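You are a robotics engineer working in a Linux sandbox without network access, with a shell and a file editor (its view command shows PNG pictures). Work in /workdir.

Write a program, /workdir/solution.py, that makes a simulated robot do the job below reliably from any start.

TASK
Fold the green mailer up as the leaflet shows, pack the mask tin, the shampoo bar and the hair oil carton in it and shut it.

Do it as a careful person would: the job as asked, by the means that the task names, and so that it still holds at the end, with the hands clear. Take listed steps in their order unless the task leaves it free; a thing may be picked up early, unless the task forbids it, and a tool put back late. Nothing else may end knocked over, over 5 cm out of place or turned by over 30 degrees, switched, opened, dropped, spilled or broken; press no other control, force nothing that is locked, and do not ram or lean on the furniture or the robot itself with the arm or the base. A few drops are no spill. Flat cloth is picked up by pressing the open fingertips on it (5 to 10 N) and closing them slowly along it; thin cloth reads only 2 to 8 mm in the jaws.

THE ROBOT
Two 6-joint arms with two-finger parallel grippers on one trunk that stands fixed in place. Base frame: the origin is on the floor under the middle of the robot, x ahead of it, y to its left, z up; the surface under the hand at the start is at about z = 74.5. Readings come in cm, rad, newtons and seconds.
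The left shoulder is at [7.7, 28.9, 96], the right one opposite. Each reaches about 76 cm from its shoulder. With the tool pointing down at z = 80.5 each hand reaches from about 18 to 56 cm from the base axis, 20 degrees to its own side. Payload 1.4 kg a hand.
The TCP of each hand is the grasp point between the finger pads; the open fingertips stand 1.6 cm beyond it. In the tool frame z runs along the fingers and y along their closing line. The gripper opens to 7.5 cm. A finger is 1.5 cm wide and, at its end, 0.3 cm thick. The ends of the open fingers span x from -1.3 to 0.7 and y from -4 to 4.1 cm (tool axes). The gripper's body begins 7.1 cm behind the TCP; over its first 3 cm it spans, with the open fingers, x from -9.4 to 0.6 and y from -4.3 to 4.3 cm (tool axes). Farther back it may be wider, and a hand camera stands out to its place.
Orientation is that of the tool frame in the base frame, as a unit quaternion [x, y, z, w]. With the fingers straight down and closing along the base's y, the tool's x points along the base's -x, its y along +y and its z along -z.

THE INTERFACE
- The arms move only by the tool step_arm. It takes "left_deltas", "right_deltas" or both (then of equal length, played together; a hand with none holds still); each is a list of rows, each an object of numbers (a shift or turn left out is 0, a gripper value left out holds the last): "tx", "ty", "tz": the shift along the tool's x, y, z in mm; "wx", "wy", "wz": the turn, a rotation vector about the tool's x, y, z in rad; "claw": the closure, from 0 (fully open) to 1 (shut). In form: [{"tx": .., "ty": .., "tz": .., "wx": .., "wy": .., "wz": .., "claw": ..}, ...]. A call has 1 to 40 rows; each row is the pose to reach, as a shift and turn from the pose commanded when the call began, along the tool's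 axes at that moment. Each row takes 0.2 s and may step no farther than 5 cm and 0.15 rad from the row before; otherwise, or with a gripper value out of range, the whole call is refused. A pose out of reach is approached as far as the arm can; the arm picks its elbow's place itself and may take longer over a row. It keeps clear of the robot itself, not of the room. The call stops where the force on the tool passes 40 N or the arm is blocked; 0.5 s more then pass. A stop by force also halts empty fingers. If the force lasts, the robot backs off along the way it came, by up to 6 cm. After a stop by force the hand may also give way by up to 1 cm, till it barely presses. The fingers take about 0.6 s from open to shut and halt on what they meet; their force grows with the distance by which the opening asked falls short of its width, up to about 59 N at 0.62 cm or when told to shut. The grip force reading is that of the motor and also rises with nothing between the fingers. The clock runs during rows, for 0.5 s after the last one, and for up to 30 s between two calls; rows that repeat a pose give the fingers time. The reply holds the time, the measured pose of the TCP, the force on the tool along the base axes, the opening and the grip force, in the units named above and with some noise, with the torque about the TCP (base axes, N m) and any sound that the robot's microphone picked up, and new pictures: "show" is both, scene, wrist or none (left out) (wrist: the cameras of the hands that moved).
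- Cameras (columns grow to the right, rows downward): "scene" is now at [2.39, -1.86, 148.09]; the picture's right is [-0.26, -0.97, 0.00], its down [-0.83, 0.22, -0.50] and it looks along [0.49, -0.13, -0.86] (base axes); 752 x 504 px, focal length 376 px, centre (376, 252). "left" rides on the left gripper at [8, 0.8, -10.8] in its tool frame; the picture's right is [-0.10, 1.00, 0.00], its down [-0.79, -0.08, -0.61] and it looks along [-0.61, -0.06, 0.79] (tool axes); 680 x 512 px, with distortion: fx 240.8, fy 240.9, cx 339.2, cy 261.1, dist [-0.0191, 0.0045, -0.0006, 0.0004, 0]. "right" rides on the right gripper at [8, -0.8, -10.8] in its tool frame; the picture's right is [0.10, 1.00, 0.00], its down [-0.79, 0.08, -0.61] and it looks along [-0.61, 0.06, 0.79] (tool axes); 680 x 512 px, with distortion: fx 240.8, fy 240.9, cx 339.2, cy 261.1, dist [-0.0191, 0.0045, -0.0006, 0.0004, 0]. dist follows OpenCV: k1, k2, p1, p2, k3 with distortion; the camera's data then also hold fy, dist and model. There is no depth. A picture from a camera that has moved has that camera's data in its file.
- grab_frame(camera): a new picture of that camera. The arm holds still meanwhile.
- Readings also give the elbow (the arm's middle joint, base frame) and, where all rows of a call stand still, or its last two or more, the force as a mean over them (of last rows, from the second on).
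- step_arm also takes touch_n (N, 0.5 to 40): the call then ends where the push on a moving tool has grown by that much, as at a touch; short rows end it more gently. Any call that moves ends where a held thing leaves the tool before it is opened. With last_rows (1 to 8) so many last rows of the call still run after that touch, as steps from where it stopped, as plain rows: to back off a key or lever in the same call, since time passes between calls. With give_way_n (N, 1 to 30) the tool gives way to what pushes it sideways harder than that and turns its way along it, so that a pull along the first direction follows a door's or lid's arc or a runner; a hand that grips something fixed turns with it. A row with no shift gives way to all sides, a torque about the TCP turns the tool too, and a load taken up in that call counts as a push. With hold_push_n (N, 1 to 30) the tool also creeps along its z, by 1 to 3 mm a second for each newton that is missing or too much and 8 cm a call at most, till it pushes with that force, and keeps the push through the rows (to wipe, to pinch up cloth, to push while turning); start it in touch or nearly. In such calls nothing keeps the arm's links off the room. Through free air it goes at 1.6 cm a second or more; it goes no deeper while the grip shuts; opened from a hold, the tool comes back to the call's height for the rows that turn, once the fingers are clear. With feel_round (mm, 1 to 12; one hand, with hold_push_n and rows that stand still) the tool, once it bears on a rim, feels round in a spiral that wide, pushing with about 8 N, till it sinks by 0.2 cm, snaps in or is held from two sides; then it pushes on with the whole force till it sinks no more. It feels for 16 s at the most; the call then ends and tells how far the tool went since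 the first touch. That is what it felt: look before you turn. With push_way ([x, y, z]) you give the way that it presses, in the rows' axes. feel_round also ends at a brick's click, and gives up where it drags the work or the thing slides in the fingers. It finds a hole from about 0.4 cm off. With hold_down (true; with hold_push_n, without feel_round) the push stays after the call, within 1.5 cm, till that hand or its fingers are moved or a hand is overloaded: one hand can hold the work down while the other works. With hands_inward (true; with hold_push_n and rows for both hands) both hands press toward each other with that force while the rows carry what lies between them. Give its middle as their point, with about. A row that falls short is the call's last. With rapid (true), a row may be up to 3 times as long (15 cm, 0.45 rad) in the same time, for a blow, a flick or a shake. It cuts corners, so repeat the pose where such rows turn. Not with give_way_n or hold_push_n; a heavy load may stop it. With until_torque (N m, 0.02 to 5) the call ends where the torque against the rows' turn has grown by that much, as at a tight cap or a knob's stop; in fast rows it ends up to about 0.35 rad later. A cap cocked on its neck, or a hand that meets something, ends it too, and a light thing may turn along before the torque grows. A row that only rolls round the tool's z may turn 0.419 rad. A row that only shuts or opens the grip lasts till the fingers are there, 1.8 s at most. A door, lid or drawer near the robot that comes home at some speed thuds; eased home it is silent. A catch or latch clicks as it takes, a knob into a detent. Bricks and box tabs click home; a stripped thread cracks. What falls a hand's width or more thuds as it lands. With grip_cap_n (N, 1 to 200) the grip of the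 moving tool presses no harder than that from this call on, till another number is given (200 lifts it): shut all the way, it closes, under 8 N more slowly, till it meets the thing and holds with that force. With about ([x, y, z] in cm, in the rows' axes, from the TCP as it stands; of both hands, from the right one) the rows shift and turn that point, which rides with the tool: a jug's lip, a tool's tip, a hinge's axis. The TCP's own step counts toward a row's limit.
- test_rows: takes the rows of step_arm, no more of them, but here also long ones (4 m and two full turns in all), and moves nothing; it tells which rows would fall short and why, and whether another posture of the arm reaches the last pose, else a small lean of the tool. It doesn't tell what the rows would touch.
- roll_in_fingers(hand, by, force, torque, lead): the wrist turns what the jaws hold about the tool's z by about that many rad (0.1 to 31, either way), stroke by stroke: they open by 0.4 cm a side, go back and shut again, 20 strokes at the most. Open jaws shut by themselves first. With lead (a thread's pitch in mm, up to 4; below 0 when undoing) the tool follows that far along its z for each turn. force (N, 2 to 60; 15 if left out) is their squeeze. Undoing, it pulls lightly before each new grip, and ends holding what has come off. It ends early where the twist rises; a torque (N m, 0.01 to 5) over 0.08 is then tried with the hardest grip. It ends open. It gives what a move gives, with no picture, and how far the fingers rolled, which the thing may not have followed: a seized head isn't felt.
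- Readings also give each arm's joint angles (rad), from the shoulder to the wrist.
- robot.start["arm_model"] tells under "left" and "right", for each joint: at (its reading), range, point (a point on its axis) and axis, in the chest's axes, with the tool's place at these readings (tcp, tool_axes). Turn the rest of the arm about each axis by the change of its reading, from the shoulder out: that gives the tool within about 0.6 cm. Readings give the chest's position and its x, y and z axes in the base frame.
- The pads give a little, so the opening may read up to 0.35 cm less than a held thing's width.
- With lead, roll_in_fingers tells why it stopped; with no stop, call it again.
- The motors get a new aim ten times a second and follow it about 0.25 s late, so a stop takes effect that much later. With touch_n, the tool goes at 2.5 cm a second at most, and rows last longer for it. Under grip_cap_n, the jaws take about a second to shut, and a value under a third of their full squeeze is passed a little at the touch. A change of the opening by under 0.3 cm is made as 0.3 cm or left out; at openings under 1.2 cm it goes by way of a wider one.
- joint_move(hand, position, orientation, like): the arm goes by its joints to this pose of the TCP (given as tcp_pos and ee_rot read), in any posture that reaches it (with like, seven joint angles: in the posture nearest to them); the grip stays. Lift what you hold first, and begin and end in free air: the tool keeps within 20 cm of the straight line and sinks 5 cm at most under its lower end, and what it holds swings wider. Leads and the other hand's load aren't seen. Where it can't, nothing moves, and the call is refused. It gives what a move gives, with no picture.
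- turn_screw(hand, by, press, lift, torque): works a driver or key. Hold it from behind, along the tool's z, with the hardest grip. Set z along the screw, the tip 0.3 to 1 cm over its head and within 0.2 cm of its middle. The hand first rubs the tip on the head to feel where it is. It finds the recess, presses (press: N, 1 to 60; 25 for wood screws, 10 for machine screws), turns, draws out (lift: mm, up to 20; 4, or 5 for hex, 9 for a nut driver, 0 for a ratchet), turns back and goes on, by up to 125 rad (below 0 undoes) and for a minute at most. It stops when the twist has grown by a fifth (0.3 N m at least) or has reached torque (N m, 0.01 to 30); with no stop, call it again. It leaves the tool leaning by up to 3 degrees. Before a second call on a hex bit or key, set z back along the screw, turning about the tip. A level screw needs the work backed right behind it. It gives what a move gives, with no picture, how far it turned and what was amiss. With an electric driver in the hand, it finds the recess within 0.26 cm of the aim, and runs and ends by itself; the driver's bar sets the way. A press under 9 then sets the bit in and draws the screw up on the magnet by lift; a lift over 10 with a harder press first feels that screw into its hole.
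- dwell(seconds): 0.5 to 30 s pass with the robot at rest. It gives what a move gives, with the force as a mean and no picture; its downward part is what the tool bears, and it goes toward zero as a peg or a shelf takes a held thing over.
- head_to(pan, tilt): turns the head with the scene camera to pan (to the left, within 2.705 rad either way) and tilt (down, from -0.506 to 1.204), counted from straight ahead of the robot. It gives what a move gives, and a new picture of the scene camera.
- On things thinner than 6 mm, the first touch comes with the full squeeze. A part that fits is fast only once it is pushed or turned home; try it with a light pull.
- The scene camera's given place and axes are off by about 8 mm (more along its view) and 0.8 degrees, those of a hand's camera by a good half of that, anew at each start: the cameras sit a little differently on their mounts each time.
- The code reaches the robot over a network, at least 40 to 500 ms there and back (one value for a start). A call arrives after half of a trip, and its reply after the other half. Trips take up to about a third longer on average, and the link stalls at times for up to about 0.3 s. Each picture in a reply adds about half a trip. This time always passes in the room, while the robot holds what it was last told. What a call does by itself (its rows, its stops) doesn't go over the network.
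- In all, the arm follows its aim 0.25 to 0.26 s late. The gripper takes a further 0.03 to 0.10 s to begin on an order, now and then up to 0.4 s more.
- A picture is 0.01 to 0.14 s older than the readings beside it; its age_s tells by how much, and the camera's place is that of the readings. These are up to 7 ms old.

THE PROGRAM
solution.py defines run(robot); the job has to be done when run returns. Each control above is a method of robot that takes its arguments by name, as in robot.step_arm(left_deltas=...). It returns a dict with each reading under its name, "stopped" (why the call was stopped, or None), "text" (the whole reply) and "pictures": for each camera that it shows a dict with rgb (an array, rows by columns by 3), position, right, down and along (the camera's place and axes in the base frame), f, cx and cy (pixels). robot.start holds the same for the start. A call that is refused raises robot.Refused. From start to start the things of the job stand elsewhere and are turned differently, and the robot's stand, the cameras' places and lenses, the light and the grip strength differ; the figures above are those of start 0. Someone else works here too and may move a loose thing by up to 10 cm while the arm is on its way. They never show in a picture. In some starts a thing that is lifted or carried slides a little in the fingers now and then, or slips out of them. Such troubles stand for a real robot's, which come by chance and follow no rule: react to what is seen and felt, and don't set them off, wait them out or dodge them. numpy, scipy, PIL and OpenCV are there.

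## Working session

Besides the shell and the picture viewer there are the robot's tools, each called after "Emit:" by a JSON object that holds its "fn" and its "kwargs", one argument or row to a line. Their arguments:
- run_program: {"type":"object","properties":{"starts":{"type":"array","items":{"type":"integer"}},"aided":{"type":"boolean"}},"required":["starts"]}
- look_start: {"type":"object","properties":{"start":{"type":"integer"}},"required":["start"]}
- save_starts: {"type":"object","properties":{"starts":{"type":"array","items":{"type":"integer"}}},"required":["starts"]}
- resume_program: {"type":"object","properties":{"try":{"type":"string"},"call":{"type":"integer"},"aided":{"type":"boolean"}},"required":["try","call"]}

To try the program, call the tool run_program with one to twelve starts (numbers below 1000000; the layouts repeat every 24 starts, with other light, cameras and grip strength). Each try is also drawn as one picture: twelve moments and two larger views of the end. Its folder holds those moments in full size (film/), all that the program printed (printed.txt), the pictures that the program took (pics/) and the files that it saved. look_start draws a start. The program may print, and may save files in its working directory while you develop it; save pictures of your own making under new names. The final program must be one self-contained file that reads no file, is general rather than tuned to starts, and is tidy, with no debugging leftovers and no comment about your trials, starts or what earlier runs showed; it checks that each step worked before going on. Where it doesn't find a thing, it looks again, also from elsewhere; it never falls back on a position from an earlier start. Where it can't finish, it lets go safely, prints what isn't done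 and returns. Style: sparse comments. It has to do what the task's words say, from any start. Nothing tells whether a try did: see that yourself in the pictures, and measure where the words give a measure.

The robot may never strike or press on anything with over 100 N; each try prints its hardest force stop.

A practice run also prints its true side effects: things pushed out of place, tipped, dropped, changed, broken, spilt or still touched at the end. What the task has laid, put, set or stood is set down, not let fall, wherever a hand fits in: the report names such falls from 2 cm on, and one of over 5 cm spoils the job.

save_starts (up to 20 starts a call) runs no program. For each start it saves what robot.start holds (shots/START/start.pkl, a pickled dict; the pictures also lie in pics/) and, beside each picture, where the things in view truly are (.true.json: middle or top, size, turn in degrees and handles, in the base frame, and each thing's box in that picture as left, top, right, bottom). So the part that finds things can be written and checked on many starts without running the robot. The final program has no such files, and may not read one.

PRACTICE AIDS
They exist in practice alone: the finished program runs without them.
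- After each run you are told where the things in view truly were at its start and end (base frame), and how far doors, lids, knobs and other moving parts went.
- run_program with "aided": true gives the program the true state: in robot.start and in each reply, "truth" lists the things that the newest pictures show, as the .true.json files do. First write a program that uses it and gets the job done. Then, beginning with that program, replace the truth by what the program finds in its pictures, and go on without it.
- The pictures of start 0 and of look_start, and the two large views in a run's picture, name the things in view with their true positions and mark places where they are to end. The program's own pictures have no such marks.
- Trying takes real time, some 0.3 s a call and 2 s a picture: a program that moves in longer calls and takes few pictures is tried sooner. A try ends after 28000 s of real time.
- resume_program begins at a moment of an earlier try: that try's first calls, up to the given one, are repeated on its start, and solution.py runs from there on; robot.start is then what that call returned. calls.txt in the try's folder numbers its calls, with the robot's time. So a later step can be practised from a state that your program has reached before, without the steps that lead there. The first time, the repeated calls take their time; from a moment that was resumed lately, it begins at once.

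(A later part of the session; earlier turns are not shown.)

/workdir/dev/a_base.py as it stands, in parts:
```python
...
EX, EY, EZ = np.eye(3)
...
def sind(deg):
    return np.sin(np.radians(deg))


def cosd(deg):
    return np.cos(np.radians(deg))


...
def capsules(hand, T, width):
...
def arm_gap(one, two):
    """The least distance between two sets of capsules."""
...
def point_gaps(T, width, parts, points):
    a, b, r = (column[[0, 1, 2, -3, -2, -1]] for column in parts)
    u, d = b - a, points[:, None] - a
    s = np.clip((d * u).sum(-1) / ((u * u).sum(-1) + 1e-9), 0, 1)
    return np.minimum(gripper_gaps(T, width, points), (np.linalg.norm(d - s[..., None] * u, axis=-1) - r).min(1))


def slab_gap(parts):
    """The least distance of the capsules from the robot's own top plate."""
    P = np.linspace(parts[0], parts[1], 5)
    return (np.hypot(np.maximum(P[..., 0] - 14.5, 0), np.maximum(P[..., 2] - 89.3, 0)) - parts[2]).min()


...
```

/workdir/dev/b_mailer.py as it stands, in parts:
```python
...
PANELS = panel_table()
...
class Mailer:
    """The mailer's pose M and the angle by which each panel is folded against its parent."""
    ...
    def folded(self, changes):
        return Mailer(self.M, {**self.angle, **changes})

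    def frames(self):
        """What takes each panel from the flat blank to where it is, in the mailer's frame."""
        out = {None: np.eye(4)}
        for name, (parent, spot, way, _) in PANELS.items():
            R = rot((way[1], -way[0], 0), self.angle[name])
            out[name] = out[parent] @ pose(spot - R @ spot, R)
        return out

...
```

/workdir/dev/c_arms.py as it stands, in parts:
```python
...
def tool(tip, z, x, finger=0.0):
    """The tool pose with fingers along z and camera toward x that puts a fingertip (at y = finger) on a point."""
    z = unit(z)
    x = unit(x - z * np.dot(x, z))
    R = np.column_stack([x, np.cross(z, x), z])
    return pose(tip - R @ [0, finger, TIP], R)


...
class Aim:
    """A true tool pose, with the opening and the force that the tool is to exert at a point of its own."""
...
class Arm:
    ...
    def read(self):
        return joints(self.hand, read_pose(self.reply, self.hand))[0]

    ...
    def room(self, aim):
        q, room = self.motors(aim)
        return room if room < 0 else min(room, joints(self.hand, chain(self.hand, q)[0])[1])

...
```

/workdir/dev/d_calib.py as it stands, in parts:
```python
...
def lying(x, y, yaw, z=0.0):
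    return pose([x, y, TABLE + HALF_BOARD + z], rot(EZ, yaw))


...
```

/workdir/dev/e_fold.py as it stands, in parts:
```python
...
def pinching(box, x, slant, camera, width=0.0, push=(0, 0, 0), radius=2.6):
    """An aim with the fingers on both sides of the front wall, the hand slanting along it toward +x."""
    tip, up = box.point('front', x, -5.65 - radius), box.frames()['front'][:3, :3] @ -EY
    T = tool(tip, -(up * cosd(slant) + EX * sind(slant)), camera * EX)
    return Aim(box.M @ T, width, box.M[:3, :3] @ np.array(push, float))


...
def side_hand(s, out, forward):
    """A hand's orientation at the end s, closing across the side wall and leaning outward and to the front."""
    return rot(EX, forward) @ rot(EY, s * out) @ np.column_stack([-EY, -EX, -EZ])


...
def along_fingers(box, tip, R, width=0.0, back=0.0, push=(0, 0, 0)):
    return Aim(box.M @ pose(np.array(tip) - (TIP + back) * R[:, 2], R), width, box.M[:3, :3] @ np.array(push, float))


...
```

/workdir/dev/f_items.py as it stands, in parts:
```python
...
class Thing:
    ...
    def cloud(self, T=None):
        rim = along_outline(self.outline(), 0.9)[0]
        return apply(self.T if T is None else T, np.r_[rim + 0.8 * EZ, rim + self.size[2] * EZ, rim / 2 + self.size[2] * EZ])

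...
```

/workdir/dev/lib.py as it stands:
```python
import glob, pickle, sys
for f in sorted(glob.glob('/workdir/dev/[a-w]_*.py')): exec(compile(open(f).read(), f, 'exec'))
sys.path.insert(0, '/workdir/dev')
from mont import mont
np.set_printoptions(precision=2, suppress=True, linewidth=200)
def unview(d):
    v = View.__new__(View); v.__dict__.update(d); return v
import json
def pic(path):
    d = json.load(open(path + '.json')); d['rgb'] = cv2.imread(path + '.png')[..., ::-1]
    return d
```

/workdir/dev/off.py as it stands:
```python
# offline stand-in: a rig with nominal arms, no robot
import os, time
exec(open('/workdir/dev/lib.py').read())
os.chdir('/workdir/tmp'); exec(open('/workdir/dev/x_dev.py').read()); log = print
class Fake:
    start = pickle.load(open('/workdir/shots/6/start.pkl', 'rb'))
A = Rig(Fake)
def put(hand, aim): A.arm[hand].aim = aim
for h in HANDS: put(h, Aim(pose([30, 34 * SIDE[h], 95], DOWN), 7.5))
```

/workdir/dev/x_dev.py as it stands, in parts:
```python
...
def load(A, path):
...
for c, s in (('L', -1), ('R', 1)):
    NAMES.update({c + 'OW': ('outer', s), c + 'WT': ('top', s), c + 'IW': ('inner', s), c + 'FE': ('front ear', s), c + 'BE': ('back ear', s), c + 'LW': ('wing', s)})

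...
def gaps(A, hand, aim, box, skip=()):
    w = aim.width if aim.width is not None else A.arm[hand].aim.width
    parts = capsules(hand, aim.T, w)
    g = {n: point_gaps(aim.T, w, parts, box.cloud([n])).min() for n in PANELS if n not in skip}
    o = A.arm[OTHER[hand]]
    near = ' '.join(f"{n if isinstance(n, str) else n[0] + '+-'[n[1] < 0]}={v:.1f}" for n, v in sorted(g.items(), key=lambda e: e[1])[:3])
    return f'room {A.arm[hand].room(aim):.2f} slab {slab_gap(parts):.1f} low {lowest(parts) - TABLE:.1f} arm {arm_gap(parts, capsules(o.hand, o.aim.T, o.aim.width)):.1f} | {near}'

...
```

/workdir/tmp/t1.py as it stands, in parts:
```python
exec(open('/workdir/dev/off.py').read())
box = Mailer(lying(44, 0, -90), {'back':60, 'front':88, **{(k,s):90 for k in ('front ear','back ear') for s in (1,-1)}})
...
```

```bash
cd /workdir; cat > tmp/t.py <<'E'
exec(open('/workdir/dev/off.py').read())
d=pickle.load(open('/workdir/runs/047_start6/packed.pkl','rb'))
def on_tuck(box, s, slant, camera, x, width=0.0, back=0.0):
    z = -(EY * cosd(slant) + s * EX * sind(slant))
    T = tool(np.array([x * s, 26.3, 0]) - back * z, z, camera * s * np.cross(EZ, z))
    return Aim(box.M @ box.frames()['tuck'] @ T, width)
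s=1; hand='right'
for xc in (42,45):
 box=Mailer(lying(xc,0,-90),d['angle']).folded({('wing',1):92,('wing',-1):92})
 for hold in ('front','side'):
  put('left',pinching(box,-5,-38,-1) if hold=='front' else along_fingers(box,(-9.5,-2.5,4.3),side_hand(-1,0,36)))
  rest=capsules('left',A.arm['left'].aim.T,0)
  print(xc,hold,gaps(A,'left',A.arm['left'].aim,box.folded({'tuck':55}),['front',('outer',-1),('inner',-1),('top',-1),('front ear',-1),('back ear',-1)]))
  for slant,camera,(top,l1) in product((0,20,35,50),(1,-1),((90,-15),(105,-25),(115,-30))):
    m=[]
    for t in (-1,0,.25,.5,.75,1):
        b=box.folded({'tuck':max(t,0)*top,'lid':l1*max(t,0)})
        a=on_tuck(b,s,slant,camera,3.5,2.5*(t<0),4*(t<0)); parts=capsules(hand,a.T,a.width)
        m.append((A.arm[hand].room(a),arm_gap(parts,rest),slab_gap(parts),point_gaps(a.T,a.width,parts,b.cloud([n for n in PANELS if n!='tuck'])).min()))
    m=np.array(m)
    if m[:,0].min()>0.03: print('  ',slant,camera,top,l1,'room',m[:,0],'arm %.1f slab %.1f box %.1f'%tuple(m[:,1:].min(0)))
E
python3 tmp/t.py
```

```text
42 front room 0.92 slab 17.0 low 2.4 arm 31.4 | tuck=-0.1 base=1.8 wing-=2.1
   35 1 90 -15 room [0.05 0.16 0.83 0.95 0.79 0.5 ] arm 4.2 slab 10.0 box 2.3
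   35 1 105 -25 room [0.05 0.16 0.86 0.93 0.77 0.32] arm 3.2 slab 9.1 box 1.6
   35 1 115 -30 room [0.05 0.16 0.89 0.91 0.74 0.14] arm 2.5 slab 8.3 box 1.2
   35 -1 90 -15 room [0.21 0.15 0.15 0.18 0.26 0.37] arm 6.9 slab 12.5 box 0.4
   35 -1 105 -25 room [0.21 0.15 0.15 0.2  0.29 0.3 ] arm 5.6 slab 12.5 box -1.0
   35 -1 115 -30 room [0.21 0.15 0.15 0.21 0.31 0.15] arm 4.5 slab 12.4 box -1.2
   50 1 90 -15 room [0.39 0.49 0.84 0.91 0.73 0.41] arm 6.6 slab 10.8 box 1.1
   50 1 105 -25 room [0.39 0.49 0.85 0.89 0.72 0.26] arm 5.5 slab 10.4 box 0.4
   50 1 115 -30 room [0.39 0.49 0.85 0.87 0.7  0.11] arm 4.9 slab 10.0 box -0.2
   50 -1 90 -15 room [0.25 0.15 0.16 0.21 0.29 0.39] arm 9.9 slab 15.3 box 0.0
   50 -1 105 -25 room [0.25 0.15 0.17 0.23 0.31 0.33] arm 8.8 slab 16.0 box -1.2
   50 -1 115 -30 room [0.25 0.15 0.17 0.24 0.33 0.21] arm 8.1 slab 15.9 box -1.3
42 side room 0.84 slab 9.0 low 4.1 arm 29.3 | wing-=-0.1 base=2.9 lid=3.0
   35 1 90 -15 room [0.05 0.16 0.83 0.95 0.79 0.5 ] arm 1.8 slab 10.0 box 2.3
   35 1 105 -25 room [0.05 0.16 0.86 0.93 0.77 0.32] arm 2.3 slab 9.1 box 1.6
   35 1 115 -30 room [0.05 0.16 0.89 0.91 0.74 0.14] arm 2.6 slab 8.3 box 1.2
   35 -1 90 -15 room [0.21 0.15 0.15 0.18 0.26 0.37] arm 4.2 slab 12.5 box 0.4
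   35 -1 105 -25 room [0.21 0.15 0.15 0.2  0.29 0.3 ] arm 3.9 slab 12.5 box -1.0
   35 -1 115 -30 room [0.21 0.15 0.15 0.21 0.31 0.15] arm 4.0 slab 12.4 box -1.2
   50 1 90 -15 room [0.39 0.49 0.84 0.91 0.73 0.41] arm 4.6 slab 10.8 box 1.1
   50 1 105 -25 room [0.39 0.49 0.85 0.89 0.72 0.26] arm 4.9 slab 10.4 box 0.4
   50 1 115 -30 room [0.39 0.49 0.85 0.87 0.7  0.11] arm 5.1 slab 10.0 box -0.2
   50 -1 90 -15 room [0.25 0.15 0.16 0.21 0.29 0.39] arm 7.8 slab 15.3 box 0.0
   50 -1 105 -25 room [0.25 0.15 0.17 0.23 0.31 0.33] arm 7.7 slab 16.0 box -1.2
   50 -1 115 -30 room [0.25 0.15 0.17 0.24 0.33 0.21] arm 7.7 slab 15.9 box -1.3
45 front room 0.96 slab 20.0 low 2.4 arm 31.5 | tuck=-0.2 base=1.8 wing-=2.1
   35 -1 90 -15 room [0.16 0.17 0.17 0.2  0.28 0.38] arm 6.9 slab 15.1 box 0.4
   35 -1 105 -25 room [0.16 0.17 0.17 0.22 0.3  0.38] arm 5.6 slab 15.3 box -1.0
   35 -1 115 -30 room [0.16 0.17 0.18 0.23 0.32 0.23] arm 4.5 slab 15.3 box -1.2
   50 1 90 -15 room [0.14 0.23 0.82 0.88 0.77 0.47] arm 6.6 slab 13.2 box 1.1
   50 1 105 -25 room [0.14 0.23 0.83 0.86 0.74 0.33] arm 5.5 slab 13.1 box 0.4
   50 1 115 -30 room [0.14 0.23 0.84 0.85 0.71 0.19] arm 4.9 slab 12.8 box -0.2
   50 -1 90 -15 room [0.27 0.17 0.18 0.23 0.3  0.4 ] arm 9.9 slab 17.9 box 0.0
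   50 -1 105 -25 room [0.27 0.17 0.19 0.24 0.32 0.41] arm 8.8 slab 18.2 box -1.2
   50 -1 115 -30 room [0.27 0.17 0.19 0.25 0.34 0.3 ] arm 8.1 slab 18.1 box -1.3
45 side room 0.94 slab 12.0 low 4.1 arm 29.7 | wing-=-0.1 base=2.9 lid=3.0
   35 -1 90 -15 room [0.16 0.17 0.17 0.2  0.28 0.38] arm 4.5 slab 15.1 box 0.4
   35 -1 105 -25 room [0.16 0.17 0.17 0.22 0.3  0.38] arm 4.2 slab 15.3 box -1.0
   35 -1 115 -30 room [0.16 0.17 0.18 0.23 0.32 0.23] arm 4.3 slab 15.3 box -1.2
   50 1 90 -15 room [0.14 0.23 0.82 0.88 0.77 0.47] arm 4.9 slab 13.2 box 1.1
   50 1 105 -25 room [0.14 0.23 0.83 0.86 0.74 0.33] arm 5.2 slab 13.1 box 0.4
   50 1 115 -30 room [0.14 0.23 0.84 0.85 0.71 0.19] arm 5.3 slab 12.8 box -0.2
   50 -1 90 -15 room [0.27 0.17 0.18 0.23 0.3  0.4 ] arm 8.1 slab 17.9 box 0.0
   50 -1 105 -25 room [0.27 0.17 0.19 0.24 0.32 0.41] arm 8.0 slab 18.2 box -1.2
   50 -1 115 -30 room [0.27 0.17 0.19 0.25 0.34 0.3 ] arm 8.0 slab 18.1 box -1.3
```

```bash
cd /workdir; wc -l dev/*.py; cat mk.sh; cat dry; cat lg
```

```text
  204 dev/a_base.py
   78 dev/b_mailer.py
  122 dev/b_view.py
  234 dev/c_arms.py
   99 dev/d_calib.py
   30 dev/e1.py
  316 dev/e_fold.py
   94 dev/f_items.py
   18 dev/g_lid.py
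   11 dev/lib.py
   15 dev/mont.py
    9 dev/off.py
   98 dev/x_dev.py
 1328 total
#!/bin/sh
cd /workdir; cat dev/[a-w]_*.py dev/x_dev.py dev/$1.py > solution.py
#!/usr/bin/env python3
# dry-runs solution.py against a stand-in robot that just follows its rows
import os, sys, pickle
os.chdir('/workdir/tmp')
src = open('/workdir/solution.py').read()
exec(compile(src, '/workdir/solution.py', 'exec'))
class Fake:
    def __init__(s):
        s.start = s.r = dict(pickle.load(open('/workdir/shots/6/start.pkl', 'rb')))
    def step_arm(s, **k):
        for h in HANDS:
            if h + '_deltas' in k:
                row = k[h + '_deltas'][-1]
                s.put(h, read_pose(s.r, h) @ small(np.r_[np.array([row[c] for c in ('tx', 'ty', 'tz')]) / 10, np.degrees([row[c] for c in ('wx', 'wy', 'wz')])]))
                s.r[h + '_width'] = 7.5 * (1 - row['claw'])
        s.r['t'] += 0.5 + 0.2 * len(next(v for v in k.values() if isinstance(v, list)))
        s.r['stopped'] = None
        return s.r
    def put(s, h, T): s.r[h + '_tcp_pos'], s.r[h + '_ee_rot'] = T[:3, 3], Rot.from_matrix(T[:3, :3]).as_quat()
    def dwell(s, **k): return s.r
    def grab_frame(s, **k): return s.r
R = Fake(); _load = load
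def load(A, path):
    d = _load(A, path)
    for h in HANDS: R.put(h, A.arm[h].sent)
    return d
def true_box(A, G, box=None, *a, **k): return box
def save(*a, **k): pass
if "true_things" in globals():
    def true_things(A, G, things, *a, **k):
        for th, p in zip(things, ((53, -29.6, 0), (34.7, 27.6, -108), (59.1, 24.8, -104))): th.T = lying(*p, -0.15) if th.T is None else th.T
run(R)
print('dry ok', R.r['t'])
#!/bin/sh
cat $(ls -d /workdir/runs/*/ | tail -1)log.txt
```

```bash
cd /workdir; cat dev/a_base.py dev/b_mailer.py
```

```text
import re
from itertools import product

import numpy as np
import cv2
from scipy.ndimage import gaussian_filter1d, map_coordinates
from scipy.optimize import least_squares
from scipy.spatial.transform import Rotation as Rot

# Lengths are in cm and angles in degrees, except for joint angles (rad).
HANDS = ('left', 'right')
SIDE = {'left': 1, 'right': -1}
OTHER = {'left': 'right', 'right': 'left'}
EX, EY, EZ = np.eye(3)
DOWN = np.diag([-1.0, 1.0, -1.0])
TABLE = 74.5
TIP = 1.65


class Trouble(Exception):
    pass


def unit(v):
    return np.asarray(v, float) / np.linalg.norm(v)


def sind(deg):
    return np.sin(np.radians(deg))


def cosd(deg):
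    return np.cos(np.radians(deg))


def rot(axis, deg):
    return cv2.Rodrigues(unit(axis) * np.radians(deg))[0]


def rotvec(R):
    return Rot.from_matrix(R).as_rotvec()


def pose(p, R=None):
    T = np.eye(4)
    T[:3, 3] = p
    if R is not None:
        T[:3, :3] = R
    return T


def small(x):
    return pose(x[:3], cv2.Rodrigues(np.radians(np.asarray(x[3:6], float)))[0])


def inv(T):
    return pose(-T[:3, :3].T @ T[:3, 3], T[:3, :3].T)


def apply(T, pts):
    return np.asarray(pts, float) @ T[:3, :3].T + T[:3, 3]


def gap(A, B):
    return np.linalg.norm(A[:3, 3] - B[:3, 3]), np.degrees(np.linalg.norm(rotvec(A[:3, :3].T @ B[:3, :3])))


def blend(A, B, s):
    w = rotvec(A[:3, :3].T @ B[:3, :3])
    return pose(A[:3, 3] + s * (B[:3, 3] - A[:3, 3]), A[:3, :3] @ cv2.Rodrigues(s * w)[0])


def shifted(T, d):
    return pose(T[:3, 3] + d, T[:3, :3])


def heading(T):
    return np.degrees(np.arctan2(T[1, 0], T[0, 0]))


def wrap(deg):
    return (deg + 180) % 360 - 180


# ---------------------------------------------------------------- kinematics

LIMITS = np.array([[-2.58, 3.01], [-1.53, 2.05], [0.035, 3.05], [-1.535, 1.535], [0.035, 3.1], [-2.059, 2.059]])
STIFFNESS = np.array([80, 80, 80, 10, 10, 10.0])
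FRICTION = np.radians([0.16, 0.37, 0.24, 0.29, 0.32, 0.21])
UPPER, FORE, FORE_BEND = 26.4, np.hypot(24.5, 6.0), np.arctan2(6.0, 24.5)


def joints(hand, T):
    """Joint angles for a tool pose, and the room to the nearest limit (rad; below 0 it is out of reach)."""
    s = SIDE[hand]
    w = apply(T, [-4.4, 0, -16.63]) - [6, 30 * s, 96]
    a = np.arctan2(w[1], w[0])
    R = rot(EZ, -np.degrees(a)) @ T[:3, :3]
    z = R[:, 2]
    yaw, pitch = np.arcsin(np.clip(z[1], -1, 1)), np.arctan2(-z[2], z[0])
    r, h = np.hypot(w[0], w[1]) - 2 - 7.4 * np.cos(pitch), w[2] + 7.4 * np.sin(pitch)
    d = np.hypot(r, h)
    bend = np.arccos(np.clip((d * d - UPPER ** 2 - FORE ** 2) / (2 * UPPER * FORE), -1, 1))
    q2 = np.arctan2(r, h) - np.arctan2(FORE * np.sin(bend), UPPER + FORE * np.cos(bend))
    q3 = bend + FORE_BEND
    y = (rot(EY, np.degrees(pitch)) @ rot(EZ, np.degrees(yaw))).T @ R[:, 1]
    q = np.array([-s * a, q2, q3, pitch - q2 - q3 + np.pi / 2, np.pi / 2 + s * yaw, -s * np.arctan2(y[2], y[1])])
    return q, min((q - LIMITS[:, 0]).min(), (LIMITS[:, 1] - q).min(), (UPPER + FORE - 0.5 - d) / 10)


def chain(hand, q):
    """The tool's pose for joint angles (or a stack of them), with a point on each joint and its axis."""
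    s = SIDE[hand]
    spots = np.array([[6, 0, 96], [8, 0, 96], [8, 0, 122.4], [32.5, 0, 128.4], [39.9, 0, 128.4], [39.9, 0, 128.4]]) + [0, 30 * s, 0]
    T, points, axes = np.tile(np.eye(4), q.shape[:-1] + (1, 1)), [], []
    for p, a, angle in zip(spots, (-s * EZ, EY, EY, EY, s * EZ, -s * EX), (q - np.array([0, 0, 1, 0, 1, 0]) * np.pi / 2).T):
        points.append(T[..., :3, :3] @ p + T[..., :3, 3])
        axes.append(T[..., :3, :3] @ a)
        K = np.array([[0, -a[2], a[1], 0], [a[2], 0, -a[0], 0], [-a[1], a[0], 0, 0], [0, 0, 0, 0]])
        K[:3, 3] = -K[:3, :3] @ p
        T = T @ (np.eye(4) + np.multiply.outer(np.sin(angle), K) + np.multiply.outer(1 - np.cos(angle), K @ K))
    return T @ pose([56.53, 30 * s, 124], np.column_stack([-EZ, EY, EX])), np.array(points), np.array(axes)


def weight_torques(hand, q):
    T, p, axes = chain(hand, q)
    centres = np.array([p[0], (p[1] + p[2]) / 2, (p[2] + p[3]) / 2, (p[3] + p[4]) / 2, p[4], apply(T, [-3.5, 0, -10])])
    kg = np.array([0, 1.4, 1.0, 0.45, 0.4, 0.7])
    return np.array([np.cross(kg[i:] @ (centres[i:] - p[i]), -0.0981 * EZ) @ axes[i] for i in range(6)])


def capsules(hand, T, width):
    _, p, axes = chain(hand, joints(hand, T)[0])
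    up, w, camera = axes[4] * SIDE[hand], width / 2, [8, 0.8 * SIDE[hand], -10.8]
    in_tool = [([-4.4, 0, -10], [-4.4, 0, -17], 3.3), (camera, camera, 2.2), (camera, [-2, 0, -12.3], 0.8),
               ([-8, -3, -8], [-8, 3, -8], 1.6), ([-0.8, -3, -8], [-0.8, 3, -8], 1.6)]
    for s in (1, -1):
        in_tool += [([-8, 3 * s, -8], [-0.8, 3 * s, -8], 1.6), ([-8, s * (w + 1.4), -5.8], [-0.8, s * (w + 1.4), -5], 1.5),
                    ([0, s * w, 1.2], [-0.5, s * (w + 1.2), -4], 0.7), ([-0.3, s * w, 1], [-5, s * (w + 1.2), -4], 0.7)]
    parts = [(*apply(T, [a, b]), r) for a, b, r in in_tool]
    parts += [(p[4], p[4] + 7 * up, 3.8), (p[3] - 1.5 * axes[3], p[3] + 1.5 * axes[3], 4), (p[2], p[3], 4)]
    return [np.array(column) for column in zip(*parts)]


def arm_gap(one, two):
    """The least distance between two sets of capsules."""
    a, u, b, v = one[0][:, None], (one[1] - one[0])[:, None], two[0][None], (two[1] - two[0])[None]
    uu, vv, uv = (u * u).sum(-1) + 1e-9, (v * v).sum(-1) + 1e-9, (u * v).sum(-1)
    ur, vr = (u * (a - b)).sum(-1), (v * (a - b)).sum(-1)
    s = np.clip((uv * vr - ur * vv) / (uu * vv - uv * uv + 1e-9), 0, 1)
    t = np.clip((uv * s + vr) / vv, 0, 1)
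    s = np.clip((uv * t - ur) / uu, 0, 1)
    return (np.linalg.norm(a - b + u * s[..., None] - v * t[..., None], axis=-1) - one[2][:, None] - two[2][None]).min()


def gripper_gaps(T, width, points):
    """The distance of each point from a gripper's wedge-shaped fingers and its body."""
    x, y, z = apply(inv(T), points).T
    side = np.abs(y) - width / 2
    ramp = z - np.interp(x, [-9.4, -8, -6, -4, -2, -0.55], [-5.1, -4.8, -3.7, -2, 0, TIP])
    flare = side - np.interp(z, [-4, -2, 0, TIP], [2.7, 1.5, 0.6, 0.2])
    fingers = np.max([z - TIP, -7.1 - z, x - 0.55, -9.4 - x, 0.7 * ramp, -side, 0.9 * flare], axis=0)
    return np.minimum(fingers, np.max([z + 7.1, -10.1 - z, x - 0.6, -9.4 - x, np.abs(y) - 4.3], axis=0))


def point_gaps(T, width, parts, points):
    a, b, r = (column[[0, 1, 2, -3, -2, -1]] for column in parts)
    u, d = b - a, points[:, None] - a
    s = np.clip((d * u).sum(-1) / ((u * u).sum(-1) + 1e-9), 0, 1)
    return np.minimum(gripper_gaps(T, width, points), (np.linalg.norm(d - s[..., None] * u, axis=-1) - r).min(1))


def slab_gap(parts):
    """The least distance of the capsules from the robot's own top plate."""
    P = np.linspace(parts[0], parts[1], 5)
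    return (np.hypot(np.maximum(P[..., 0] - 14.5, 0), np.maximum(P[..., 2] - 89.3, 0)) - parts[2]).min()


def lowest(parts):
    return (np.minimum(parts[0][:, 2], parts[1][:, 2]) - parts[2]).min()


def read_pose(reply, hand):
    return pose(reply[hand + '_tcp_pos'], Rot.from_quat(reply[hand + '_ee_rot']).as_matrix())


class Calibration:
    """What lies between readings and truth: joint offsets, sag under load, and the seats of camera and shoulder."""
    PRIOR = np.r_[np.zeros(6), 0, 0.03, 0.06, 0.4, 0.4, 0.1, np.zeros(12)]
    SPREAD = np.r_[1, 1, 1, 3, 3, 3, 0.01, 0.04, 0.05, 0.15, 0.15, 0.05, [0.35] * 3, [0.3] * 3, 0.15, 0.15, 0.15, 0.7, 0.7, 0.01]

    def __init__(self, hand):
        self.hand, self.x = hand, self.PRIOR.copy()

    def slip(self, torques, slack):
        play = 0.1 * np.tanh(torques / 0.05 - 1.5 * slack / FRICTION)
        return np.radians(self.x[:6] + self.x[6:12] * torques + play)

    def seat(self):
        return small(self.x[12:18])

    def stand(self):
        shoulder = pose([6, 30 * SIDE[self.hand], 96])
        return shoulder @ small(self.x[18:]) @ inv(shoulder)


# ---------------------------------------------------------------- the mailer
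# Its frame: origin in the middle of the base panel's board, x to its right end, y to the lid, z up.

HALF_BOARD = 0.15


def both_halves(half):
    return half + [(-x, y) for x, y in half[::-1]]


def panel_table():
    """For each panel of the flat blank: its parent, a point on its crease, the way out from that, and its outline."""
    table = {
        'base': (None, (0, 0), EX, both_halves([(9.82, -5.65), (9.82, 5.65)])),
        'front': ('base', (0, -5.65), -EY, both_halves([(0.01, -11.05), (0.9, -11.95), (9.5, -11.95), (9.5, -5.65)])),
        'back': ('base', (0, 5.65), EY, both_halves([(9.5, 5.65), (9.5, 11.96)])),
        'lid': ('back', (0, 11.96), EY, both_halves([(8.7, 11.96), (8.7, 22.9)])),
        'tuck': ('lid', (0, 22.9), EY, both_halves([(8.28, 22.9), (8.28, 26.47), (8.11, 27.33), (7.62, 28.06), (6.89, 28.55), (6.03, 28.72)]))}
    ear = [(9.5, 6.0), (14.77, 6.0), (14.77, 10.2), (12.14, 11.68), (9.5, 11.68)]
    for s in (1, -1):
        for name, parent, outline in (
                ('front ear', 'front', [(x, -y) for x, y in ear[::-1]]), ('back ear', 'back', ear),
                ('outer', 'base', [(9.82, -5.82), (16.13, -5.82), (16.13, 5.82), (9.82, 5.82)]),
                ('top', ('outer', s), [(16.13, -5.6), (16.82, -5.4), (16.82, 5.4), (16.13, 5.6)]),
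                ('inner', ('top', s), [(16.82, -5.39), (23, -5.1), (23, 5.1), (16.82, 5.39)]),
                ('wing', 'lid', [(8.7, 12.1), (10, 12.55), (11, 13.11), (12, 13.99), (13, 15.18), (14.14, 16.91), (14.14, 20.46), (8.7, 22.39)])):
            table[name, s] = parent, (s * outline[0][0], 0), s * EX, [(s * x, y) for x, y in outline[::s]]
    return {name: (parent, np.r_[spot, 0], out, np.c_[outline, np.zeros(len(outline))]) for name, (parent, spot, out, outline) in table.items()}


def along_outline(outline, spacing):
    """Points along a closed outline, and the way that it runs at each."""
    points, ways = [], []
    for a, b in zip(outline, np.roll(outline, -1, axis=0)):
        n = int(np.ceil(np.linalg.norm(b - a) / spacing))
        points += list(a + (np.arange(n)[:, None] + 0.5) / n * (b - a))
        ways += [unit(b - a)] * n
    return np.array(points), np.array(ways)


def covering(outline):
    grid = np.mgrid[-23:23:1.2, -12:29:1.2].reshape(2, -1).T
    inside = [cv2.pointPolygonTest(outline[:, :2].astype(np.float32), p, False) > 0 for p in grid.tolist()]
    return np.r_[outline, along_outline(outline, 0.6)[0], np.c_[grid, np.zeros(len(grid))][inside]]


PANELS = panel_table()
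COVER = {name: covering(panel[3]) for name, panel in PANELS.items()}


class Mailer:
    """The mailer's pose M and the angle by which each panel is folded against its parent."""

    def __init__(self, M, angle=()):
        self.M, self.angle = M, {**dict.fromkeys(PANELS, 0.0), **dict(angle)}

    def folded(self, changes):
        return Mailer(self.M, {**self.angle, **changes})

    def frames(self):
        """What takes each panel from the flat blank to where it is, in the mailer's frame."""
        out = {None: np.eye(4)}
        for name, (parent, spot, way, _) in PANELS.items():
            R = rot((way[1], -way[0], 0), self.angle[name])
            out[name] = out[parent] @ pose(spot - R @ spot, R)
        return out

    def point(self, name, x, y, z=0.0):
        return apply(self.frames()[name], (x, y, z))

    def normal(self, name):
        return self.frames()[name][:3, 2]

    def cloud(self, names=PANELS):
        frames = self.frames()
        return np.vstack([apply(self.M @ frames[name], COVER[name]) for name in names])
```

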